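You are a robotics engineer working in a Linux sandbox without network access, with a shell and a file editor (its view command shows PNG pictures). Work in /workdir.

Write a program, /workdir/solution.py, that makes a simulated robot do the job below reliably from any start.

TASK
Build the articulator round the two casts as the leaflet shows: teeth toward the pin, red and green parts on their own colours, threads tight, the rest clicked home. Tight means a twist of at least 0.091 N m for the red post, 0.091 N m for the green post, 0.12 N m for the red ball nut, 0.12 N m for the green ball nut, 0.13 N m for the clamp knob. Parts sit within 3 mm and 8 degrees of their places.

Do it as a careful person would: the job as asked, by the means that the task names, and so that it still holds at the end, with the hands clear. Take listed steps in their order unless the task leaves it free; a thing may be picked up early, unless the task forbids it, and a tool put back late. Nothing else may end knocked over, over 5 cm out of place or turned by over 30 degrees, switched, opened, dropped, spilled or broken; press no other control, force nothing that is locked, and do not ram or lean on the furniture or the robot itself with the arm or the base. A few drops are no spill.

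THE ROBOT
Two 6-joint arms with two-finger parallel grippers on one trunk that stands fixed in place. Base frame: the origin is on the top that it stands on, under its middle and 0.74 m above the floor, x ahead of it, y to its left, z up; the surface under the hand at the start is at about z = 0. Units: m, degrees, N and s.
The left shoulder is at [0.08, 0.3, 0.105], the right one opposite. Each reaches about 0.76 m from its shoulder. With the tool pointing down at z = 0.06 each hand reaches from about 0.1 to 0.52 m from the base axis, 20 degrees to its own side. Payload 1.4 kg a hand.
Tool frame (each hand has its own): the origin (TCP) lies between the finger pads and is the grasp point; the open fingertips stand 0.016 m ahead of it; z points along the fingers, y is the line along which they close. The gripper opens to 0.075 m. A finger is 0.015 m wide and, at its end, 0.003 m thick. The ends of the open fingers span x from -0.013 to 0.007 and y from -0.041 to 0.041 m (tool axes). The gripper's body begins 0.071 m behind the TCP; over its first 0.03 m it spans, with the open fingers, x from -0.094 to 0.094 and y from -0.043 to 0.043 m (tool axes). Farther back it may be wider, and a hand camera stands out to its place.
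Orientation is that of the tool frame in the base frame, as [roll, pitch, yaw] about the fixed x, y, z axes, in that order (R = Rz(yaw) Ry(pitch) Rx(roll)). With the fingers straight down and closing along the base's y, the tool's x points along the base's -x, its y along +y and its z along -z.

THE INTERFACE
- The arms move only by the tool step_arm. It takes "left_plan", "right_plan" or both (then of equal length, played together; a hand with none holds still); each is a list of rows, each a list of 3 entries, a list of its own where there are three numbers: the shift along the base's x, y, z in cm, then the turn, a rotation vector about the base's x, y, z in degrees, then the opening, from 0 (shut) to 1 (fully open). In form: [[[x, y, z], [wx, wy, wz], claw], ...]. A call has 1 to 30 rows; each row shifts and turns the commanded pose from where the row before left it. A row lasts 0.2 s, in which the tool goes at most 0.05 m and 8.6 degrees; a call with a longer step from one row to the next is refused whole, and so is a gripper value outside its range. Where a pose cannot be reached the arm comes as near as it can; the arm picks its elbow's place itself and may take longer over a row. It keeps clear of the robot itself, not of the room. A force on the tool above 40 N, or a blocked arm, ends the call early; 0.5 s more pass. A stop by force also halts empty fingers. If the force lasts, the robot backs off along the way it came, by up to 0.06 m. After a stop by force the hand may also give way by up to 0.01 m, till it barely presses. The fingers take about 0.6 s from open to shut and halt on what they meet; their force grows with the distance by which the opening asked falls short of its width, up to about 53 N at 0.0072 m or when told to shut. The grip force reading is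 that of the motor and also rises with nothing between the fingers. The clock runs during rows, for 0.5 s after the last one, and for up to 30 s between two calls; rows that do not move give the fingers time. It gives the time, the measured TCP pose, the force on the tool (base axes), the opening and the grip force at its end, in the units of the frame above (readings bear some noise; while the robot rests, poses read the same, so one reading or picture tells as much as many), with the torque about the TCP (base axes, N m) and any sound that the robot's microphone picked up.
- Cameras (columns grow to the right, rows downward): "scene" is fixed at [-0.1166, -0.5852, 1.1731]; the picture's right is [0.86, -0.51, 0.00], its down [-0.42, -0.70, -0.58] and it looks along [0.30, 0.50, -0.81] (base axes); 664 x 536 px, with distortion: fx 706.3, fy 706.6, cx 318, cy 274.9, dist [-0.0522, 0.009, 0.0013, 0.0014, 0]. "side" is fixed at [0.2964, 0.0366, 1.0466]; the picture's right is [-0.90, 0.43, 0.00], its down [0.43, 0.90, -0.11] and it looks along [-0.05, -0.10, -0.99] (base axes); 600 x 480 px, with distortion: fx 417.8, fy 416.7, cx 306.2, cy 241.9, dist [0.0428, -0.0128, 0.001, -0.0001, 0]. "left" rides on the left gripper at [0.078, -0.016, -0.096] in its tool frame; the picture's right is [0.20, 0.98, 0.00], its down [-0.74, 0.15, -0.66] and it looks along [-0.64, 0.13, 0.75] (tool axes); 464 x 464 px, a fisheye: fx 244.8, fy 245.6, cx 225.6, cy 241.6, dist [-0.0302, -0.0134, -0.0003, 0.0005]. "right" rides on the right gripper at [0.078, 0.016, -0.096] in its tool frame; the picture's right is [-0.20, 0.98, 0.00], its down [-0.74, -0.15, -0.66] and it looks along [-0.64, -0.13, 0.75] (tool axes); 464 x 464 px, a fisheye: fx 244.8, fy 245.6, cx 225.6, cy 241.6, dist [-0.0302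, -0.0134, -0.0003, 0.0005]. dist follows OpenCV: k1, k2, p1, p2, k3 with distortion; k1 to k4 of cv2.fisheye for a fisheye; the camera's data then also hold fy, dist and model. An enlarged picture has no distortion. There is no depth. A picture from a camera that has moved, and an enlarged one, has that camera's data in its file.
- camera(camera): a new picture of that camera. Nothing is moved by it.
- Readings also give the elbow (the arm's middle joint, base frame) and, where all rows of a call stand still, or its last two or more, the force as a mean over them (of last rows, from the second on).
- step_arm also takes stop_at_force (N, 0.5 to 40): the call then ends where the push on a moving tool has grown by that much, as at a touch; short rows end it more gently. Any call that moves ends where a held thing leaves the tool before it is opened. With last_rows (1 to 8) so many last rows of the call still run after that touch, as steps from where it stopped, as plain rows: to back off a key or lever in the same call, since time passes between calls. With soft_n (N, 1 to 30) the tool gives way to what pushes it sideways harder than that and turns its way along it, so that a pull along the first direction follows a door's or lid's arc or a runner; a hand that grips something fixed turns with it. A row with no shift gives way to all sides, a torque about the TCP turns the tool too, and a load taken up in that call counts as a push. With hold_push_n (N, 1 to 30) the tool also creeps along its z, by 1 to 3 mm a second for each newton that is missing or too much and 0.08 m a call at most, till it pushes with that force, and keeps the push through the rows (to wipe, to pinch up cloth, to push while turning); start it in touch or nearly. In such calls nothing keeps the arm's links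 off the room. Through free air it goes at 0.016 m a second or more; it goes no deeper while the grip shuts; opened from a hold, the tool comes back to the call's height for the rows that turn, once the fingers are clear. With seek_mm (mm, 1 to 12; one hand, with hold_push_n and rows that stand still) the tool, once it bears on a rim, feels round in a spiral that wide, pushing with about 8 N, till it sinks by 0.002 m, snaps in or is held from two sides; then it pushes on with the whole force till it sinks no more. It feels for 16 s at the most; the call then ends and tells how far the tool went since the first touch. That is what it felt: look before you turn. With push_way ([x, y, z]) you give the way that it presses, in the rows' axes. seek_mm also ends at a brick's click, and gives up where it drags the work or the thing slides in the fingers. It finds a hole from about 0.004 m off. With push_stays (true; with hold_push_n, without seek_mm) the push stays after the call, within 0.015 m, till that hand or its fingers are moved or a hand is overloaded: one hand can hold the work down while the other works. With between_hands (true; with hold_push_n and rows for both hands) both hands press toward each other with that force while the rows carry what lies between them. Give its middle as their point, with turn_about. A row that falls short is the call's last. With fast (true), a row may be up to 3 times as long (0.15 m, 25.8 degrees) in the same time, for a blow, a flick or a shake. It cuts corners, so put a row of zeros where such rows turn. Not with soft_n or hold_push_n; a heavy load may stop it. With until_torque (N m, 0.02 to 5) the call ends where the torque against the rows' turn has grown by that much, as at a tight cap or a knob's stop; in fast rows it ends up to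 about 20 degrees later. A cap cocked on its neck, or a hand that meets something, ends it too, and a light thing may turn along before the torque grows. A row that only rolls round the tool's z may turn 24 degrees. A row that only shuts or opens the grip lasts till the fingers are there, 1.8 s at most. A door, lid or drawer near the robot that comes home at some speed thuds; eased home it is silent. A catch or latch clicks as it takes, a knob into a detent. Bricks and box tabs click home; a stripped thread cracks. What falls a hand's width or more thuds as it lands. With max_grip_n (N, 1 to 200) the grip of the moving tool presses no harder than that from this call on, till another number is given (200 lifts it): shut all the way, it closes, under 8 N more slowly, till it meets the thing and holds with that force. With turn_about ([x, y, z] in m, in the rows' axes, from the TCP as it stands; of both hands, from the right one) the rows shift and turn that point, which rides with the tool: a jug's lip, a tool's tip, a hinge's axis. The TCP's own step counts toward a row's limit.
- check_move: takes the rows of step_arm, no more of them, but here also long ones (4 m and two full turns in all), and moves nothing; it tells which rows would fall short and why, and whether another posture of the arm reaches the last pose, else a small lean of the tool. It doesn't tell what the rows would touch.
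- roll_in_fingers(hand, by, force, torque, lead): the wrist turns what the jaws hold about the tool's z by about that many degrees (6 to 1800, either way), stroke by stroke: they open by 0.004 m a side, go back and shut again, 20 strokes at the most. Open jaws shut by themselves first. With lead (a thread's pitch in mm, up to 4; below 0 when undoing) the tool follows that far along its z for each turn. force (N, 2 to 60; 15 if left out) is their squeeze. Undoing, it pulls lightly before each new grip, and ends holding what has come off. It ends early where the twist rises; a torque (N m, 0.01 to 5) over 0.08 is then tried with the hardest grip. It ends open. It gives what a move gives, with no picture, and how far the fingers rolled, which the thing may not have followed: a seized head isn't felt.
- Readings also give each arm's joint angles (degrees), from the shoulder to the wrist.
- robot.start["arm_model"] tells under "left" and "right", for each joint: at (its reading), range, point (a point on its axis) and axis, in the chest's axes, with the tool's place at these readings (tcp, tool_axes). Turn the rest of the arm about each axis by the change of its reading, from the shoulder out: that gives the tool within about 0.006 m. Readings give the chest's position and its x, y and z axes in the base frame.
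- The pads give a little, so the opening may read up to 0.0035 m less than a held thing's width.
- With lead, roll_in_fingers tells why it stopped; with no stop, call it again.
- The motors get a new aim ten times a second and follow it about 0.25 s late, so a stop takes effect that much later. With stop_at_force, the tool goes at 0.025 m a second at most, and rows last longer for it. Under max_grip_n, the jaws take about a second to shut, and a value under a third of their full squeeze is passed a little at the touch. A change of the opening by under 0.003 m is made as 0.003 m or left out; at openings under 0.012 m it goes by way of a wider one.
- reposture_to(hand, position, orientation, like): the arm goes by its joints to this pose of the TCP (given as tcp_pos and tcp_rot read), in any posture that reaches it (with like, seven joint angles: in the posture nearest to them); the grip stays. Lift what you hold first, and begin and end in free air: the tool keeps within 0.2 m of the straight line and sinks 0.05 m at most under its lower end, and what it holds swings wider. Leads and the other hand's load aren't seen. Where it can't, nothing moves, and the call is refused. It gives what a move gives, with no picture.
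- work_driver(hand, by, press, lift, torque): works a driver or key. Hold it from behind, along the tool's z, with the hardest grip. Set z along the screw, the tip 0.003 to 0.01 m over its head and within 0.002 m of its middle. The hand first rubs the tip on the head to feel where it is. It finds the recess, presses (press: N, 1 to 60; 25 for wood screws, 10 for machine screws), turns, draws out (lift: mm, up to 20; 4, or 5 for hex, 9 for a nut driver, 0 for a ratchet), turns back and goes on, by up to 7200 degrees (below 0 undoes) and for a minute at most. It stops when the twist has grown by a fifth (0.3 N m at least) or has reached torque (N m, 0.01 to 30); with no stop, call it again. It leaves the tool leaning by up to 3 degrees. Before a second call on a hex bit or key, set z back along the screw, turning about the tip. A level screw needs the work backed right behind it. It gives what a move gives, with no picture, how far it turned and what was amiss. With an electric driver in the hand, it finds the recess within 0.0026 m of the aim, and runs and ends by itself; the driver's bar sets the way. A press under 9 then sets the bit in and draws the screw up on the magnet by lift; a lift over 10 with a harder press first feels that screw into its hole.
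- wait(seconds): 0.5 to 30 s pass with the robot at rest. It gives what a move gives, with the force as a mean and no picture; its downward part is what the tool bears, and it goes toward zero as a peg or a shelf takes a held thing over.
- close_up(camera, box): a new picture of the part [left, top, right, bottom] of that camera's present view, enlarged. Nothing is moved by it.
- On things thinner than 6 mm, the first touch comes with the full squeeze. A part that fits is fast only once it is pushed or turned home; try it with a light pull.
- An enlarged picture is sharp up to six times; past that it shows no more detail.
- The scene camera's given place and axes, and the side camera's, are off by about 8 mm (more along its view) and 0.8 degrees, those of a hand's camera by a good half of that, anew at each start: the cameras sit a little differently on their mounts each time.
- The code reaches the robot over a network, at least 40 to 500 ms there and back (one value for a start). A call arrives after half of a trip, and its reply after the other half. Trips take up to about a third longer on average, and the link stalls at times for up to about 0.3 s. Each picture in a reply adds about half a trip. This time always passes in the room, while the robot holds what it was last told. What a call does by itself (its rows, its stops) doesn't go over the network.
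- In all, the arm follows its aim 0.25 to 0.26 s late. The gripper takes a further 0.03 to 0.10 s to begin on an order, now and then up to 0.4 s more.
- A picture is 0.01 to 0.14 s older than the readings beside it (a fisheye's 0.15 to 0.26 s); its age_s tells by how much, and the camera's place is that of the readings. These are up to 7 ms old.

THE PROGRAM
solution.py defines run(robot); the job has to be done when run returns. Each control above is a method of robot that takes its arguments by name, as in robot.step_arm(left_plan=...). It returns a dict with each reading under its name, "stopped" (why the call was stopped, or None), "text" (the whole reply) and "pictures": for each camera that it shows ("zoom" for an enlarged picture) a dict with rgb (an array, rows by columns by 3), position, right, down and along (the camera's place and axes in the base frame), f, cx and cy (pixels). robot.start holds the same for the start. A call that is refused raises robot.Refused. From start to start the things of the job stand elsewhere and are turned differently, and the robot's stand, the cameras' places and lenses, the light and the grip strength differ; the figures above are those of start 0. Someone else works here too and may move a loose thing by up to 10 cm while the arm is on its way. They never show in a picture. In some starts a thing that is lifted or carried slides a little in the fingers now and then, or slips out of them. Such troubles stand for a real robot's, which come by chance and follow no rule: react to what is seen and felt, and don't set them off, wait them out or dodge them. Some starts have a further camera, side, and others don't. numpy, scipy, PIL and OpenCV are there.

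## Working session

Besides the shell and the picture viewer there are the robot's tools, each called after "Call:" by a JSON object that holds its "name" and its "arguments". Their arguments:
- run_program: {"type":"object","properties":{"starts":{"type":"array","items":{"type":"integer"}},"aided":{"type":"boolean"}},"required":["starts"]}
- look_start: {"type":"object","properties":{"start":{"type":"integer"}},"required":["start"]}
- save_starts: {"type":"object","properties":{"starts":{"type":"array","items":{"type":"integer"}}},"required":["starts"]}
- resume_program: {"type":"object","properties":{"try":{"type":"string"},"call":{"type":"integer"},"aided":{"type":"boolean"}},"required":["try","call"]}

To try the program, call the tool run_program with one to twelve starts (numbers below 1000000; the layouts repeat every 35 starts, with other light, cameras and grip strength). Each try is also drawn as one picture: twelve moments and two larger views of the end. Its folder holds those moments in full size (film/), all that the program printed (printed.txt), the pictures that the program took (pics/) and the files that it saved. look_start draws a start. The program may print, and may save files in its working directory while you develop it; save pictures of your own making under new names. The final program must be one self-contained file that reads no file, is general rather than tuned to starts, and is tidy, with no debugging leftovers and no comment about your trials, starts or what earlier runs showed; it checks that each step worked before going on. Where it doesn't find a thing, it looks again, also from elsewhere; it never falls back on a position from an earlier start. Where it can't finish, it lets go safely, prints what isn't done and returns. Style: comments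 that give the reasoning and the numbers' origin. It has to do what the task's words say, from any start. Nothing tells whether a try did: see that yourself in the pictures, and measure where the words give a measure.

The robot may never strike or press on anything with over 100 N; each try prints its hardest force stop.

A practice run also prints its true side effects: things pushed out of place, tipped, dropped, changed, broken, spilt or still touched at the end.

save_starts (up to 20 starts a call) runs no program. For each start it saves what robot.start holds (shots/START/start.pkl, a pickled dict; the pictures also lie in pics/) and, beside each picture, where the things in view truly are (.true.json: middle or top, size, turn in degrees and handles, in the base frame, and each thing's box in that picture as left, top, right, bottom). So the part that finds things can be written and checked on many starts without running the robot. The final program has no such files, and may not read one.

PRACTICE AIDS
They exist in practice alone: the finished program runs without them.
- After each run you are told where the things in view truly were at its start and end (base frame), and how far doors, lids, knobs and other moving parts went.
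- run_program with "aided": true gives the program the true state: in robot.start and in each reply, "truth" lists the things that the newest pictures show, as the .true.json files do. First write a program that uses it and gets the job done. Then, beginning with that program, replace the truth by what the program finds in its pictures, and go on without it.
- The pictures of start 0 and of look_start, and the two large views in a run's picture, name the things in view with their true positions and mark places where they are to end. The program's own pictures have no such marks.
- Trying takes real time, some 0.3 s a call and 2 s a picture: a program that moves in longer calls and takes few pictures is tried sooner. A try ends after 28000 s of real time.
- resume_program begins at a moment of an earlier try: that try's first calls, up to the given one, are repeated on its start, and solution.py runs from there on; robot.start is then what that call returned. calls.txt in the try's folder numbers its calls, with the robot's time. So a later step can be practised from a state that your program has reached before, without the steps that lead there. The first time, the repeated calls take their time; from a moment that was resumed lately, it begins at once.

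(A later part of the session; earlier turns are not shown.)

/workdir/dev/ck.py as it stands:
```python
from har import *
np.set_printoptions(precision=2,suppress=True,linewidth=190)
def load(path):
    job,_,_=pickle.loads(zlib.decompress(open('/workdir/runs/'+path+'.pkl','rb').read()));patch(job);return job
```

Call:
{"name": "run_program", "arguments": {"starts": [15,16,17,18,19,21,23,24,25,26,27], "aided": true}}

```text
start 15: the program ran to its end; ended at 2847 s after 2160 calls; force stops 0; side effects: none; picture: runs/032_start15/film.png
truly, at the start (base frame, m): lower articulator frame middle [0.3, -0.07, 0.014], turned -90.0 degrees; black mounting plate middle [0.085, 0.162, 0.007], turned 161.0 degrees; yellow lower cast middle [0.114, 0.014, 0.017], turned 48.0 degrees; blue upper cast middle [0.293, -0.343, 0.021], turned -102.0 degrees; orange mounting plate middle [0.168, -0.145, 0.015], turned -177.0 degrees; cross bar middle [0.458, -0.008, 0.004], turned -160.0 degrees; upper articulator frame middle [0.377, 0.117, 0.01], turned -94.0 degrees; guide pin middle [0.414, -0.354, 0.061], turned -90.0 degrees; pin table middle [0.212, -0.314, 0.005], turned -162.0 degrees; red post middle [0.414, -0.186, 0.05], turned -90.0 degrees; green post middle [0.414, -0.228, 0.05], turned -90.0 degrees; red ball nut middle [0.201, 0.029, 0.009], turned 104.0 degrees; green ball nut middle [0.314, -0.173, 0.009], turned -133.0 degrees; clamp knob middle [0.428, -0.112, 0.007], turned 148.0 degrees; joint cap middle [0.475, -0.249, 0.006], turned 80.0 degrees; joint cap middle [0.297, -0.217, 0.006], turned -4.0 degrees
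truly, at the end (base frame, m): lower articulator frame middle [0.3, -0.07, 0.014], turned -89.0 degrees; black mounting plate middle [0.305, -0.069, 0.023], turned 90.0 degrees; yellow lower cast middle [0.305, -0.069, 0.041], turned -90.0 degrees; blue upper cast middle [0.305, -0.069, 0.077], turned -91.0 degrees; orange mounting plate middle [0.305, -0.069, 0.108], turned -92.0 degrees; cross bar middle [0.361, -0.069, 0.082], turned -89.0 degrees; upper articulator frame middle [0.303, -0.069, 0.111], turned -89.0 degrees; guide pin middle [0.241, -0.07, 0.077], turned -24.0 degrees; pin table middle [0.241, -0.071, 0.021], turned -135.0 degrees; red post middle [0.361, -0.019, 0.056], turned -60.0 degrees; green post middle [0.362, -0.119, 0.056], turned -69.0 degrees; red ball nut middle [0.361, -0.019, 0.098], turned 62.0 degrees; green ball nut middle [0.362, -0.119, 0.098], turned -93.0 degrees; clamp knob middle [0.305, -0.069, 0.121], turned -126.0 degrees; joint cap middle [0.362, -0.118, 0.119], turned 32.0 degrees; joint cap middle [0.361, -0.018, 0.119], turned 35.0 degrees

start 16: the program ran to its end; ended at 4172 s after 2308 calls; force stops 0; side effects: none; picture: runs/032_start16/film.png
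truly, at the start (base frame, m): lower articulator frame middle [0.259, 0.14, 0.014], turned -91.0 degrees; black mounting plate middle [0.3, 0.022, 0.007], turned -104.0 degrees; yellow lower cast middle [0.154, 0.301, 0.017], turned -98.0 degrees; blue upper cast middle [0.302, -0.107, 0.021], turned -88.0 degrees; orange mounting plate middle [0.1, -0.035, 0.015], turned -116.0 degrees; cross bar middle [0.426, 0.164, 0.004], turned 35.0 degrees; upper articulator frame middle [0.403, 0.3, 0.01], turned -90.0 degrees; guide pin middle [0.414, -0.154, 0.061], turned -90.0 degrees; pin table middle [0.218, -0.054, 0.005], turned 104.0 degrees; red post middle [0.414, 0.014, 0.05], turned -90.0 degrees; green post middle [0.414, -0.028, 0.05], turned -90.0 degrees; red ball nut middle [0.466, -0.108, 0.009], turned -12.0 degrees; green ball nut middle [0.214, -0.181, 0.009], turned -87.0 degrees; clamp knob middle [0.317, -0.034, 0.007], turned 82.0 degrees; joint cap middle [0.539, -0.198, 0.006], turned 43.0 degrees; joint cap middle [0.481, -0.016, 0.006], turned -100.0 degrees
truly, at the end (base frame, m): lower articulator frame middle [0.255, 0.135, 0.014], turned -99.0 degrees; black mounting plate middle [0.26, 0.134, 0.023], turned -99.0 degrees; yellow lower cast middle [0.154, 0.301, 0.017], turned -98.0 degrees; blue upper cast middle [0.302, -0.107, 0.021], turned -88.0 degrees; orange mounting plate middle [0.1, -0.035, 0.015], turned -116.0 degrees; cross bar middle [0.315, 0.126, 0.082], turned -99.0 degrees; upper articulator frame middle [0.403, 0.3, 0.01], turned -90.0 degrees; guide pin middle [0.414, -0.155, 0.061], turned -90.0 degrees; pin table middle [0.197, 0.145, 0.021], turned -162.0 degrees; red post middle [0.323, 0.175, 0.056], turned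 24.0 degrees; green post middle [0.307, 0.076, 0.056], turned -90.0 degrees; red ball nut middle [0.323, 0.175, 0.098], turned 76.0 degrees; green ball nut middle [0.307, 0.076, 0.098], turned 151.0 degrees; clamp knob middle [0.237, -0.008, 0.007], turned 80.0 degrees; joint cap middle [0.539, -0.198, 0.006], turned 43.0 degrees; joint cap middle [0.481, -0.016, 0.006], turned -100.0 degrees
1650 green ball nut, attempt 1: the fingers have missed the green ball nut
2037 lower cast, attempt 1: no hand can take the lower cast
2067 lower cast, attempt 2: no hand can take the lower cast
2157 lower cast, attempt 3: no hand can take the lower cast
2621 lower cast, attempt 4: no hand can take the lower cast
3369 lower cast, attempt 5: the lower cast is nowhere to be seen
4161 lower cast, attempt 6: the lower cast is nowhere to be seen
FAIL lower cast core.Setback: the lower cast could not be fitted

start 17: the program ran to its end; ended at 3568 s after 2194 calls; force stops 0; side effects: none; picture: runs/032_start17/film.png
truly, at the start (base frame, m): lower articulator frame middle [0.25, 0.03, 0.014], turned -90.0 degrees; black mounting plate middle [0.107, 0.12, 0.007], turned -125.0 degrees; yellow lower cast middle [0.351, 0.331, 0.017], turned 59.0 degrees; blue upper cast middle [0.221, -0.251, 0.021], turned -118.0 degrees; orange mounting plate middle [0.04, -0.151, 0.015], turned -59.0 degrees; cross bar middle [0.392, 0.047, 0.004], turned -49.0 degrees; upper articulator frame middle [0.305, 0.196, 0.01], turned -97.0 degrees; guide pin middle [0.364, -0.254, 0.061], turned -90.0 degrees; pin table middle [0.413, -0.23, 0.005], turned 143.0 degrees; red post middle [0.364, -0.086, 0.05], turned -90.0 degrees; green post middle [0.364, -0.128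, 0.05], turned -90.0 degrees; red ball nut middle [0.408, -0.322, 0.009], turned 148.0 degrees; green ball nut middle [0.428, -0.084, 0.009], turned -86.0 degrees; clamp knob middle [0.129, 0.044, 0.007], turned -20.0 degrees; joint cap middle [0.227, -0.085, 0.006], turned 89.0 degrees; joint cap middle [0.423, -0.139, 0.006], turned 104.0 degrees
truly, at the end (base frame, m): lower articulator frame middle [0.257, 0.044, 0.014], turned -107.0 degrees; black mounting plate middle [0.262, 0.043, 0.023], turned 72.0 degrees; yellow lower cast middle [0.261, 0.043, 0.041], turned -109.0 degrees; blue upper cast middle [0.26, 0.043, 0.077], turned -110.0 degrees; orange mounting plate middle [0.261, 0.043, 0.108], turned -112.0 degrees; cross bar middle [0.315, 0.027, 0.082], turned -107.0 degrees; upper articulator frame middle [0.259, 0.044, 0.111], turned -107.0 degrees; guide pin middle [0.201, 0.063, 0.078], turned -41.0 degrees; pin table middle [0.2, 0.061, 0.021], turned -119.0 degrees; red post middle [0.33, 0.074, 0.056], turned 64.0 degrees; green post middle [0.301, -0.021, 0.056], turned 59.0 degrees; green ball nut middle [0.301, -0.021, 0.098], turned -25.0 degrees; clamp knob middle [0.261, 0.043, 0.121], turned -130.0 degrees; joint cap middle [0.33, 0.074, 0.119], turned 117.0 degrees; joint cap middle [0.3, -0.021, 0.119], turned 138.0 degrees; rest rod middle [0.306, 0.03, 0.134], turned 89.0 degrees
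1816 black plate, attempt 1: the arm was stopped
2246 orange plate, attempt 1: the orange plate is not in the fingers

start 18: the program ran to its end; ended at 3500 s after 2314 calls; force stops 0; side effects: none; picture: runs/032_start18/film.png
truly, at the start (base frame, m): lower articulator frame middle [0.329, -0.079, 0.014], turned -87.0 degrees; black mounting plate middle [0.088, 0.1, 0.007], turned 161.0 degrees; yellow lower cast middle [0.258, 0.07, 0.017], turned 177.0 degrees; blue upper cast middle [0.144, -0.171, 0.021], turned -90.0 degrees; orange mounting plate middle [0.21, -0.265, 0.015], turned -106.0 degrees; cross bar middle [0.463, -0.065, 0.004], turned 90.0 degrees; upper articulator frame middle [0.387, 0.08, 0.01], turned -91.0 degrees; guide pin middle [0.397, -0.364, 0.061], turned -96.0 degrees; pin table middle [0.456, -0.025, 0.013], turned -54.0 degrees; red post middle [0.415, -0.197, 0.05], turned -96.0 degrees; green post middle [0.41, -0.238, 0.05], turned -96.0 degrees; red ball nut middle [0.165, 0.032, 0.009], turned -81.0 degrees; green ball nut middle [0.186, -0.072, 0.009], turned 52.0 degrees; clamp knob middle [0.482, -0.293, 0.007], turned 116.0 degrees; joint cap middle [0.164, -0.339, 0.006], turned 147.0 degrees; joint cap middle [0.471, -0.38, 0.006], turned 69.0 degrees
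truly, at the end (base frame, m): lower articulator frame middle [0.33, -0.08, 0.014], turned -91.0 degrees; black mounting plate middle [0.335, -0.08, 0.023], turned -91.0 degrees; yellow lower cast middle [0.334, -0.08, 0.041], turned -92.0 degrees; blue upper cast middle [0.334, -0.08, 0.077], turned -92.0 degrees; orange mounting plate middle [0.335, -0.08, 0.108], turned -93.0 degrees; cross bar middle [0.391, -0.081, 0.082], turned 89.0 degrees; upper articulator frame middle [0.333, -0.079, 0.111], turned -91.0 degrees; guide pin middle [0.271, -0.079, 0.078], turned -33.0 degrees; pin table middle [0.271, -0.08, 0.021], turned -39.0 degrees; red post middle [0.392, -0.031, 0.056], turned -72.0 degrees; green post middle [0.391, -0.131, 0.056], turned -85.0 degrees; red ball nut middle [0.392, -0.031, 0.098], turned 100.0 degrees; green ball nut middle [0.391, -0.131, 0.098], turned -164.0 degrees; clamp knob middle [0.335, -0.08, 0.121], turned -161.0 degrees; joint cap middle [0.392, -0.03, 0.119], turned -34.0 degrees; joint cap middle [0.39, -0.13, 0.119], turned 106.0 degrees
1112 red ball nut, attempt 1: the fingers have missed the red ball nut
1142 red ball nut, attempt 2: the fingers have missed the red ball nut
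1205 red ball nut, attempt 3: the fingers have missed the red ball nut
3176 joint cap, attempt 1: there is no free way for the arm
3227 joint cap, attempt 2: the joint cap is not in the fingers
3291 joint cap, attempt 3: the joint cap is not in the fingers

start 19: the program ran to its end; ended at 1900 s after 1135 calls; force stops 0; side effects: none; picture: runs/032_start19/film.png
truly, at the start (base frame, m): lower articulator frame middle [0.253, -0.261, 0.014], turned -79.0 degrees; black mounting plate middle [0.217, -0.126, 0.007], turned 79.0 degrees; yellow lower cast middle [0.094, -0.123, 0.017], turned -52.0 degrees; blue upper cast middle [0.284, -0.461, 0.021], turned -140.0 degrees; orange mounting plate middle [0.107, -0.457, 0.015], turned -90.0 degrees; cross bar middle [0.442, -0.306, 0.004], turned -9.0 degrees; upper articulator frame middle [0.393, -0.082, 0.01], turned -89.0 degrees; guide pin middle [0.414, -0.554, 0.061], turned -90.0 degrees; pin table middle [0.27, -0.085, 0.005], turned 70.0 degrees; red post middle [0.414, -0.386, 0.05], turned -90.0 degrees; green post middle [0.414, -0.428, 0.05], turned -90.0 degrees; red ball nut middle [0.499, -0.319, 0.017], turned 77.0 degrees; green ball nut middle [0.228, -0.587, 0.009], turned -7.0 degrees; clamp knob middle [0.416, -0.204, 0.007], turned -164.0 degrees; joint cap middle [0.498, -0.394, 0.006], turned -14.0 degrees; joint cap middle [0.476, -0.439, 0.006], turned 85.0 degrees
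truly, at the end (base frame, m): lower articulator frame middle [0.254, -0.261, 0.014], turned -78.0 degrees; black mounting plate middle [0.217, -0.126, 0.007], turned 79.0 degrees; yellow lower cast middle [0.094, -0.123, 0.017], turned -52.0 degrees; blue upper cast middle [0.284, -0.461, 0.021], turned -140.0 degrees; orange mounting plate middle [0.107, -0.457, 0.015], turned -90.0 degrees; cross bar middle [0.313, -0.247, 0.082], turned -78.0 degrees; upper articulator frame middle [0.393, -0.082, 0.01], turned -89.0 degrees; guide pin middle [0.414, -0.554, 0.061], turned -90.0 degrees; pin table middle [0.153, 0.023, 0.005], turned -106.0 degrees; red post middle [0.303, -0.199, 0.056], turned -161.0 degrees; green post middle [0.324, -0.297, 0.056], turned -177.0 degrees; red ball nut middle [0.303, -0.199, 0.098], turned -161.0 degrees; clamp knob middle [0.416, -0.204, 0.007], turned -164.0 degrees; joint cap middle [0.498, -0.394, 0.006], turned -14.0 degrees; joint cap middle [0.476, -0.439, 0.006], turned 85.0 degrees; rest rod middle [0.542, -0.521, 0.006], turned 4.0 degrees
1812 black plate, attempt 1: no hand can take the black plate
1827 black plate, attempt 2: no hand can take the black plate
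1842 black plate, attempt 3: no hand can take the black plate
1857 black plate, attempt 4: no hand can take the black plate
1873 black plate, attempt 5: no hand can take the black plate
1889 black plate, attempt 6: no hand can take the black plate
FAIL black plate core.Setback: the black plate could not be fitted

start 21: the program ran to its end; ended at 2935 s after 2089 calls; force stops 0; side effects: none; picture: runs/032_start21/film.png
truly, at the start (base frame, m): lower articulator frame middle [0.285, -0.073, 0.014], turned -89.0 degrees; black mounting plate middle [0.215, 0.12, 0.007], turned 168.0 degrees; yellow lower cast middle [0.09, 0.105, 0.017], turned 78.0 degrees; blue upper cast middle [0.156, -0.155, 0.021], turned 4.0 degrees; orange mounting plate middle [0.166, -0.304, 0.015], turned -23.0 degrees; cross bar middle [0.437, -0.081, 0.004], turned -92.0 degrees; upper articulator frame middle [0.366, 0.103, 0.01], turned -150.0 degrees; guide pin middle [0.414, -0.354, 0.061], turned -90.0 degrees; pin table middle [0.48, -0.231, 0.005], turned 149.0 degrees; red post middle [0.414, -0.186, 0.05], turned -90.0 degrees; green post middle [0.414, -0.228, 0.05], turned -90.0 degrees; red ball nut middle [0.281, -0.364, 0.009], turned 168.0 degrees; green ball nut middle [0.489, -0.37, 0.009], turned -115.0 degrees; clamp knob middle [0.296, -0.221, 0.007], turned 171.0 degrees; joint cap middle [0.281, -0.295, 0.006], turned 87.0 degrees; joint cap middle [0.453, -0.117, 0.01], turned -125.0 degrees
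truly, at the end (base frame, m): lower articulator frame middle [0.286, -0.072, 0.014], turned -89.0 degrees; black mounting plate middle [0.291, -0.072, 0.023], turned 91.0 degrees; yellow lower cast middle [0.29, -0.072, 0.041], turned -91.0 degrees; blue upper cast middle [0.29, -0.072, 0.077], turned -92.0 degrees; orange mounting plate middle [0.291, -0.072, 0.108], turned -94.0 degrees; cross bar middle [0.347, -0.07, 0.082], turned -89.0 degrees; upper articulator frame middle [0.288, -0.072, 0.111], turned -89.0 degrees; guide pin middle [0.227, -0.073, 0.078], turned -14.0 degrees; pin table middle [0.227, -0.074, 0.021], turned -125.0 degrees; red post middle [0.346, -0.021, 0.056], turned -69.0 degrees; green post middle [0.348, -0.121, 0.056], turned 72.0 degrees; clamp knob middle [0.291, -0.072, 0.121], turned -126.0 degrees; joint cap middle [0.348, -0.12, 0.119], turned 123.0 degrees; joint cap middle [0.346, -0.02, 0.119], turned 132.0 degrees; rest rod middle [0.337, -0.071, 0.134], turned 50.0 degrees; new bearing middle [0.249, 0.519, 0.021], turned -90.0 degrees

start 23: the program ran to its end; ended at 1307 s after 865 calls; force stops 0; side effects: none; picture: runs/032_start23/film.png
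truly, at the start (base frame, m): lower articulator frame middle [0.25, 0.126, 0.014], turned -4.0 degrees; black mounting plate middle [0.196, 0.252, 0.007], turned 89.0 degrees; yellow lower cast middle [0.295, 0.277, 0.017], turned -159.0 degrees; blue upper cast middle [0.142, -0.051, 0.021], turned 2.0 degrees; orange mounting plate middle [0.241, -0.036, 0.015], turned 8.0 degrees; cross bar middle [0.453, 0.062, 0.004], turned -174.0 degrees; upper articulator frame middle [0.433, 0.27, 0.01], turned -92.0 degrees; guide pin middle [0.407, -0.159, 0.061], turned -88.0 degrees; pin table middle [0.232, -0.117, 0.005], turned 52.0 degrees; red post middle [0.401, 0.008, 0.05], turned -88.0 degrees; green post middle [0.402, -0.034, 0.05], turned -88.0 degrees; red ball nut middle [0.494, 0.06, 0.017], turned 66.0 degrees; green ball nut middle [0.41, 0.174, 0.009], turned 25.0 degrees; clamp knob middle [0.496, 0.012, 0.007], turned -68.0 degrees; joint cap middle [0.417, 0.109, 0.006], turned 12.0 degrees; joint cap middle [0.362, 0.11, 0.006], turned 83.0 degrees
truly, at the end (base frame, m): lower articulator frame middle [0.25, 0.128, 0.014], turned -3.0 degrees; black mounting plate middle [0.359, 0.363, 0.007], turned -137.0 degrees; yellow lower cast middle [0.295, 0.277, 0.017], turned -159.0 degrees; blue upper cast middle [0.142, -0.051, 0.021], turned 2.0 degrees; orange mounting plate middle [0.241, -0.036, 0.015], turned 8.0 degrees; cross bar middle [0.253, 0.189, 0.082], turned 177.0 degrees; upper articulator frame middle [0.433, 0.27, 0.01], turned -92.0 degrees; guide pin middle [0.407, -0.16, 0.061], turned -88.0 degrees; pin table middle [0.232, -0.117, 0.005], turned 52.0 degrees; red post middle [0.203, 0.191, 0.056], turned 52.0 degrees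; green post middle [0.303, 0.186, 0.056], turned 47.0 degrees; red ball nut middle [0.203, 0.191, 0.104], turned -56.0 degrees; green ball nut middle [0.41, 0.174, 0.009], turned 25.0 degrees; clamp knob middle [0.496, 0.012, 0.007], turned -68.0 degrees; joint cap middle [0.417, 0.109, 0.006], turned 12.0 degrees; joint cap middle [0.362, 0.11, 0.006], turned 83.0 degrees
1199 red ball nut, attempt 1: the arm was stopped
1215 red ball nut, attempt 2: the arm was stopped
1230 red ball nut, attempt 3: the arm was stopped
1239 red ball nut, attempt 4: there is no free way for the arm
1251 red ball nut, attempt 5: there is no free way for the arm
1263 red ball nut, attempt 6: there is no free way for the arm
FAIL red ball nut core.Setback: the red ball nut could not be fitted

start 24: the program ran to its end; ended at 2362 s after 1421 calls; force stops 0; side effects: none; picture: runs/032_start24/film.png
truly, at the start (base frame, m): lower articulator frame middle [0.21, 0.077, 0.014], turned -102.0 degrees; black mounting plate middle [0.054, 0.137, 0.007], turned 94.0 degrees; yellow lower cast middle [0.185, 0.206, 0.017], turned 166.0 degrees; blue upper cast middle [0.112, -0.111, 0.021], turned 178.0 degrees; orange mounting plate middle [0.234, -0.071, 0.015], turned 69.0 degrees; cross bar middle [0.444, -0.13, 0.004], turned 88.0 degrees; upper articulator frame middle [0.328, 0.239, 0.01], turned -87.0 degrees; guide pin middle [0.364, -0.204, 0.061], turned -90.0 degrees; pin table middle [0.361, 0.12, 0.005], turned 156.0 degrees; red post middle [0.364, -0.036, 0.05], turned -90.0 degrees; green post middle [0.364, -0.078, 0.05], turned -90.0 degrees; red ball nut middle [0.435, -0.18, 0.017], turned 34.0 degrees; green ball nut middle [0.401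, -0.129, 0.009], turned 164.0 degrees; clamp knob middle [0.164, -0.214, 0.007], turned -1.0 degrees; joint cap middle [0.444, 0.016, 0.006], turned 173.0 degrees; joint cap middle [0.217, -0.221, 0.006], turned -85.0 degrees
truly, at the end (base frame, m): lower articulator frame middle [0.211, 0.077, 0.014], turned -104.0 degrees; black mounting plate middle [0.216, 0.076, 0.023], turned -104.0 degrees; yellow lower cast middle [0.215, 0.076, 0.041], turned -104.0 degrees; blue upper cast middle [0.112, -0.111, 0.021], turned 178.0 degrees; orange mounting plate middle [0.234, -0.071, 0.015], turned 69.0 degrees; cross bar middle [0.27, 0.064, 0.082], turned 76.0 degrees; upper articulator frame middle [0.328, 0.239, 0.01], turned -87.0 degrees; guide pin middle [0.364, -0.203, 0.061], turned -90.0 degrees; pin table middle [0.154, 0.091, 0.021], turned 7.0 degrees; red post middle [0.282, 0.111, 0.056], turned 150.0 degrees; green post middle [0.259, 0.014, 0.056], turned 81.0 degrees; red ball nut middle [0.282, 0.111, 0.098], turned 50.0 degrees; green ball nut middle [0.259, 0.014, 0.098], turned -75.0 degrees; clamp knob middle [0.164, -0.214, 0.007], turned -1.0 degrees; joint cap middle [0.444, 0.016, 0.006], turned 173.0 degrees; joint cap middle [0.217, -0.221, 0.006], turned -85.0 degrees
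2215 lower cast, attempt 1: the arm was stopped
2284 lower cast, attempt 2: the arm was stopped
2299 lower cast, attempt 3: the arm was stopped
2313 lower cast, attempt 4: the arm was stopped
2328 lower cast, attempt 5: the arm was stopped
2338 lower cast, attempt 6: the arm was stopped
FAIL lower cast core.Setback: the lower cast could not be fitted

start 25: the program ran to its end; ended at 3140 s after 2152 calls; force stops 0; side effects: none; picture: runs/032_start25/film.png
truly, at the start (base frame, m): lower articulator frame middle [0.3, 0.23, 0.014], turned -90.0 degrees; black mounting plate middle [0.168, 0.29, 0.007], turned 103.0 degrees; yellow lower cast middle [0.155, 0.473, 0.017], turned 69.0 degrees; blue upper cast middle [0.277, -0.009, 0.021], turned -178.0 degrees; orange mounting plate middle [0.089, 0.106, 0.015], turned 49.0 degrees; cross bar middle [0.491, 0.243, 0.004], turned 86.0 degrees; upper articulator frame middle [0.375, 0.395, 0.01], turned -84.0 degrees; guide pin middle [0.392, -0.053, 0.061], turned -94.0 degrees; pin table middle [0.437, 0.272, 0.005], turned -177.0 degrees; red post middle [0.404, 0.115, 0.05], turned -94.0 degrees; green post middle [0.401, 0.073, 0.05], turned -94.0 degrees; red ball nut middle [0.215, 0.122, 0.009], turned -49.0 degrees; green ball nut middle [0.195, 0.169, 0.009], turned 40.0 degrees; clamp knob middle [0.454, 0.136, 0.007], turned 61.0 degrees; joint cap middle [0.091, 0.005, 0.006], turned -146.0 degrees; joint cap middle [0.344, 0.009, 0.016], turned 68.0 degrees
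truly, at the end (base frame, m): lower articulator frame middle [0.3, 0.23, 0.014], turned -90.0 degrees; black mounting plate middle [0.306, 0.23, 0.023], turned 90.0 degrees; yellow lower cast middle [0.305, 0.229, 0.041], turned -90.0 degrees; blue upper cast middle [0.318, 0.232, 0.078], turned -97.0 degrees; orange mounting plate middle [0.356, 0.404, 0.015], turned 141.0 degrees; cross bar middle [0.362, 0.23, 0.082], turned 89.0 degrees; upper articulator frame middle [0.234, 0.32, 0.013], turned 151.0 degrees; guide pin middle [0.206, 0.268, 0.052], turned -179.0 degrees; pin table middle [0.241, 0.231, 0.021], turned 58.0 degrees; red post middle [0.362, 0.28, 0.056], turned 71.0 degrees; green post middle [0.361, 0.18, 0.056], turned -37.0 degrees; red ball nut middle [0.362, 0.28, 0.098], turned 76.0 degrees; green ball nut middle [0.361, 0.18, 0.098], turned -139.0 degrees; clamp knob middle [0.454, 0.136, 0.007], turned 61.0 degrees; joint cap middle [0.091, 0.005, 0.006], turned -146.0 degrees; joint cap middle [0.343, 0.01, 0.016], turned 67.0 degrees
2176 guide pin, attempt 1: the guide pin does not sit on its pegs
2335 guide pin, attempt 2: the guide pin does not sit on its pegs
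2491 guide pin, attempt 3: the guide pin does not sit on its pegs
2517 guide pin, attempt 4: the guide pin is not where it was
3084 guide pin, attempt 5: no hand can take the guide pin
3134 guide pin, attempt 6: no hand can take the guide pin
FAIL guide pin core.Setback: the guide pin could not be fitted

start 26: the program ran to its end; ended at 2508 s after 1650 calls; force stops 0; side effects: none; picture: runs/032_start26/film.png
truly, at the start (base frame, m): lower articulator frame middle [0.302, 0.132, 0.014], turned -101.0 degrees; black mounting plate middle [0.387, 0.452, 0.007], turned -61.0 degrees; yellow lower cast middle [0.154, 0.338, 0.017], turned -96.0 degrees; blue upper cast middle [0.575, -0.19, 0.021], turned 155.0 degrees; orange mounting plate middle [0.219, 0.004, 0.015], turned -155.0 degrees; cross bar middle [0.427, 0.116, 0.004], turned -87.0 degrees; upper articulator frame middle [0.403, 0.3, 0.01], turned -90.0 degrees; guide pin middle [0.414, -0.154, 0.061], turned -90.0 degrees; pin table middle [0.292, -0.057, 0.005], turned 18.0 degrees; red post middle [0.414, 0.014, 0.05], turned -90.0 degrees; green post middle [0.414, -0.028, 0.05], turned -90.0 degrees; red ball nut middle [0.493, 0.179, 0.009], turned 115.0 degrees; green ball nut middle [0.471, -0.036, 0.009], turned 132.0 degrees; clamp knob middle [0.429, -0.108, 0.017], turned -6.0 degrees; joint cap middle [0.221, -0.067, 0.006], turned 136.0 degrees; joint cap middle [0.127, -0.073, 0.006], turned 146.0 degrees
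truly, at the end (base frame, m): lower articulator frame middle [0.287, 0.127, 0.014], turned -119.0 degrees; black mounting plate middle [0.291, 0.125, 0.023], turned -119.0 degrees; yellow lower cast middle [0.154, 0.338, 0.017], turned -96.0 degrees; blue upper cast middle [0.575, -0.19, 0.021], turned 155.0 degrees; orange mounting plate middle [0.219, 0.004, 0.015], turned -155.0 degrees; cross bar middle [0.34, 0.098, 0.082], turned -119.0 degrees; upper articulator frame middle [0.403, 0.3, 0.01], turned -90.0 degrees; guide pin middle [0.414, -0.152, 0.061], turned -89.0 degrees; pin table middle [0.235, 0.156, 0.021], turned 89.0 degrees; red post middle [0.364, 0.141, 0.056], turned -88.0 degrees; green post middle [0.316, 0.053, 0.056], turned 97.0 degrees; red ball nut middle [0.364, 0.141, 0.098], turned 56.0 degrees; green ball nut middle [0.316, 0.053, 0.098], turned -71.0 degrees; clamp knob middle [0.428, -0.107, 0.017], turned -5.0 degrees; joint cap middle [0.221, -0.067, 0.006], turned 136.0 degrees; joint cap middle [0.127, -0.073, 0.006], turned 146.0 degrees
759 cross bar, attempt 1: the cross bar is not in the fingers
1723 lower cast, attempt 1: no hand can take the lower cast
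1739 lower cast, attempt 2: no hand can take the lower cast
1766 lower cast, attempt 3: no hand can take the lower cast
1795 lower cast, attempt 4: no hand can take the lower cast
2408 lower cast, attempt 5: the lower cast is not where it was
2501 lower cast, attempt 6: the lower cast is not where it was
FAIL lower cast core.Setback: the lower cast could not be fitted

start 27: the program ran to its end; ended at 2018 s after 1214 calls; force stops 0; side effects: none; picture: runs/032_start27/film.png
truly, at the start (base frame, m): lower articulator frame middle [0.339, 0.03, 0.014], turned -94.0 degrees; black mounting plate middle [0.094, 0.16, 0.007], turned 177.0 degrees; yellow lower cast middle [0.167, 0.07, 0.017], turned -166.0 degrees; blue upper cast middle [0.563, -0.303, 0.021], turned 103.0 degrees; orange mounting plate middle [0.285, -0.263, 0.015], turned -94.0 degrees; cross bar middle [0.47, 0.055, 0.004], turned 113.0 degrees; upper articulator frame middle [0.392, 0.202, 0.01], turned -88.0 degrees; guide pin middle [0.398, -0.258, 0.061], turned -93.0 degrees; pin table middle [0.24, 0.168, 0.005], turned 94.0 degrees; red post middle [0.406, -0.091, 0.05], turned -93.0 degrees; green post middle [0.404, -0.132, 0.05], turned -93.0 degrees; red ball nut middle [0.287, 0.183, 0.009], turned 172.0 degrees; green ball nut middle [0.242, -0.093, 0.009], turned -65.0 degrees; clamp knob middle [0.196, -0.1, 0.007], turned -56.0 degrees; joint cap middle [0.337, -0.067, 0.011], turned 124.0 degrees; joint cap middle [0.465, -0.061, 0.006], turned -36.0 degrees
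truly, at the end (base frame, m): lower articulator frame middle [0.339, 0.029, 0.014], turned -96.0 degrees; black mounting plate middle [0.094, 0.16, 0.007], turned 177.0 degrees; yellow lower cast middle [0.167, 0.07, 0.017], turned -166.0 degrees; blue upper cast middle [0.563, -0.303, 0.021], turned 103.0 degrees; orange mounting plate middle [0.285, -0.263, 0.015], turned -94.0 degrees; cross bar middle [0.4, 0.023, 0.082], turned 84.0 degrees; upper articulator frame middle [0.392, 0.202, 0.01], turned -88.0 degrees; guide pin middle [0.398, -0.258, 0.061], turned -93.0 degrees; pin table middle [0.24, 0.168, 0.005], turned 94.0 degrees; red post middle [0.405, 0.072, 0.056], turned 63.0 degrees; green post middle [0.395, -0.027, 0.056], turned -84.0 degrees; red ball nut middle [0.405, 0.072, 0.098], turned 73.0 degrees; green ball nut middle [0.395, -0.027, 0.098], turned -83.0 degrees; clamp knob middle [0.196, -0.1, 0.007], turned -56.0 degrees; joint cap middle [0.336, -0.068, 0.011], turned 118.0 degrees; joint cap middle [0.465, -0.061, 0.006], turned -36.0 degrees
1797 black plate, attempt 1: the black plate is not where it was
1897 black plate, attempt 2: the arm was stopped
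1924 black plate, attempt 3: the arm was stopped
1950 black plate, attempt 4: the arm was stopped
1977 black plate, attempt 5: the arm was stopped
2004 black plate, attempt 6: the arm was stopped
FAIL black plate core.Setback: the black plate could not be fitted
```

```bash
cd /workdir; sort -k2 -n tmp/mem.log | tail -1; for s in 15 16 17 18 19 21 23 24 25 26 27; do echo "== $s"; grep -E ">>|END|give_way" runs/032_start$s/log.txt | grep -v "snap" | sed 's/  */ /g; s/approached as far as the arm can//; s/hand out of reach//' | cut -c1-150 | awk 'NR<12 || /END/'; done; cd dev; python3 sv.py 032_start{15,16,17,18,19,21,23,24,25,26,27}/ck_01
```

```text
21:58 3126
== 15
1573.8 give_way [77.8 162.6 0.4]
1573.8 give_way [77.8 162.6 0.4]
1695.9 >> heard: pop
2650.7 >> stopped in row 3 (right hand): the arm was blocked (hand on something outside); the commanded pose is now the measured one
2846.8 END cpu 326 rss 1704
== 16
 164.7 give_way [157.3 302.5 -0.2]
 164.7 give_way [157.3 302.5 -0.2]
 164.7 give_way [157.3 302.5 -0.2]
4172.3 END cpu 409 rss 1708
== 17
1815.3 >> right , : row 5 (row 5: the arm would meet the robot's body; short by 0.007 m and 0.0 degrees)
3567.6 END cpu 314 rss 2245
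== 18
3270.4 >> right , : row 1 (row 1: the arm would meet the robot's body; short by 0.004 m and 1.0 degrees)
3283.9 >> right , : row 1 (row 1: the arm would meet the robot's body; short by 0.004 m and 2.0 degrees)
3285.8 >> right , : row 1 (row 1: the arm would meet the robot's body; short by 0.007 m and 3.0 degrees)
3286.9 >> right , : row 1 (row 1: the arm would meet the robot's body; short by 0.007 m and 3.0 degrees)
3288.0 >> right , : row 1 (row 1: the arm would meet the robot's body; short by 0.007 m and 3.0 degrees)
3499.7 END cpu 279 rss 2209
== 19
1773.5 give_way [223.8 -127.3 0.2]
1773.5 give_way [223.8 -127.3 0.2]
1812.3 give_way [223.8 -127.3 0.2]
1900.0 END cpu 150 rss 1666
== 21
 154.7 give_way [486.3 -221.2 -2.1]
 154.7 give_way [486.3 -221.2 -2.1]
 830.1 give_way [300.3 -359.4 9.3]
 830.1 give_way [300.3 -359.4 9.3]
2666.2 >> stopped in row 3 (right hand): the arm was blocked (hand on something outside); the commanded pose is now the measured one
2934.7 END cpu 291 rss 1700
== 23
1168.2 >> left , : row 2 (row 2: joint 4 at its end (1 is at the shoulder); short by 0.021 m and 8.0 degrees)
1197.6 >> left , : row 1 (row 1: joint 4 at its end (1 is at the shoulder); short by 0.019 m and 7.0 degrees)
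1199.9 >> left , : row 1 (row 1: joint 4 at its end (1 is at the shoulder); short by 0.02 m and 7.0 degrees)
1202.0 >> left , : row 1 (row 1: joint 4 at its end (1 is at the shoulder); short by 0.021 m and 7.0 degrees)
1204.2 >> left , : row 1 (row 1: joint 4 at its end (1 is at the shoulder); short by 0.022 m and 7.0 degrees)
1206.2 >> left , : row 1 (row 1: joint 4 at its end (1 is at the shoulder); short by 0.022 m and 7.0 degrees)
1214.1 >> left , : row 1 (row 1: joint 4 at its end (1 is at the shoulder); short by 0.021 m and 7.0 degrees)
1216.2 >> left , : row 1 (row 1: joint 4 at its end (1 is at the shoulder); short by 0.024 m and 8.0 degrees)
1218.2 >> left , : row 1 (row 1: joint 4 at its end (1 is at the shoulder); short by 0.023 m and 7.0 degrees)
1220.3 >> left , : row 1 (row 1: joint 4 at its end (1 is at the shoulder); short by 0.022 m and 7.0 degrees)
1222.4 >> left , : row 1 (row 1: joint 4 at its end (1 is at the shoulder); short by 0.022 m and 7.0 degrees)
1306.6 END cpu 124 rss 1662
== 24
2213.8 >> left , : row 21 (row 21: joint 4 at its end (1 is at the shoulder); short by 0.032 m and 7.0 degrees)
2240.3 >> left , : row 1 (row 1: joint 4 at its end (1 is at the shoulder); short by 0.006 m and 3.0 degrees)
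2283.2 >> left , : row 1 (row 1: joint 4 at its end (1 is at the shoulder); short by 0.016 m and 6.0 degrees)
2285.3 >> left , : row 1 (row 1: joint 4 at its end (1 is at the shoulder); short by 0.015 m and 6.0 degrees)
2287.4 >> left , : row 1 (row 1: joint 4 at its end (1 is at the shoulder); short by 0.017 m and 6.0 degrees)
2289.6 >> left , : row 1 (row 1: joint 4 at its end (1 is at the shoulder); short by 0.018 m and 6.0 degrees)
2291.8 >> left , : row 1 (row 1: joint 4 at its end (1 is at the shoulder); short by 0.018 m and 6.0 degrees)
2297.7 >> left , : row 1 (row 1: joint 4 at its end (1 is at the shoulder); short by 0.022 m and 7.0 degrees)
2299.9 >> left , : row 1 (row 1: joint 4 at its end (1 is at the shoulder); short by 0.017 m and 6.0 degrees)
2302.0 >> left , : row 1 (row 1: joint 4 at its end (1 is at the shoulder); short by 0.02 m and 7.0 degrees)
2304.1 >> left , : row 1 (row 1: joint 4 at its end (1 is at the shoulder); short by 0.02 m and 7.0 degrees)
2362.0 END cpu 169 rss 1477
== 25
3083.8 give_way [534.1 -387.3 2.7]
3083.8 give_way [534.1 -387.3 2.7]
3083.8 give_way [534.1 -387.3 2.7]
3134.0 give_way [539.6 -276.7 2.9]
3134.0 give_way [539.6 -276.7 2.9]
3134.0 give_way [539.6 -276.7 2.9]
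3140.0 END cpu 360 rss 2207
== 26
1723.2 give_way [136.1 341.4 -0.4]
1723.2 give_way [136.1 341.4 -0.4]
1723.2 give_way [136.1 341.4 -0.4]
2401.2 give_way [289.9 -248.8 27.0]
2508.2 END cpu 284 rss 1755
== 27
1884.1 give_way [90.7 159.9 13.1]
1884.1 give_way [90.7 159.9 13.1]
1895.9 >> right , : row 1 (row 1: the arm would meet the robot's body; short by 0.004 m and 0.0 degrees)
1923.4 >> right , : row 1 (row 1: the arm would meet the robot's body; short by 0.006 m and 0.0 degrees)
1949.2 >> right , : row 1 (row 1: the arm would meet the robot's body; short by 0.008 m and 1.0 degrees)
1976.3 >> right , : row 1 (row 1: the arm would meet the robot's body; short by 0.008 m and 1.0 degrees)
2003.5 >> right , : row 1 (row 1: the arm would meet the robot's body; short by 0.004 m and 0.0 degrees)
2018.2 END cpu 185 rss 1659
032_start15/ck_01 ['black plate unseen']
032_start16/ck_01 ['clamp knob 0.62 tilt 34/0']
032_start17/ck_01 ['red ball nut 0.66 off 27', 'pin table 0.65 off 21', 'lower cast 0.50 off 22', 'upper cast 0.68 off 20', 'guide pin 0.58 off 21']
032_start18/ck_01 ['joint cap 0.61 tilt 27/0']
032_start19/ck_01 []
032_start21/ck_01 []
032_start23/ck_01 ['clamp knob 0.65 tilt 48/0']
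032_start24/ck_01 ['clamp knob 0.72 tilt 27/0']
032_start25/ck_01 ['clamp knob 0.68 tilt 38/0']
032_start26/ck_01 []
032_start27/ck_01 ['black plate unseen']
```

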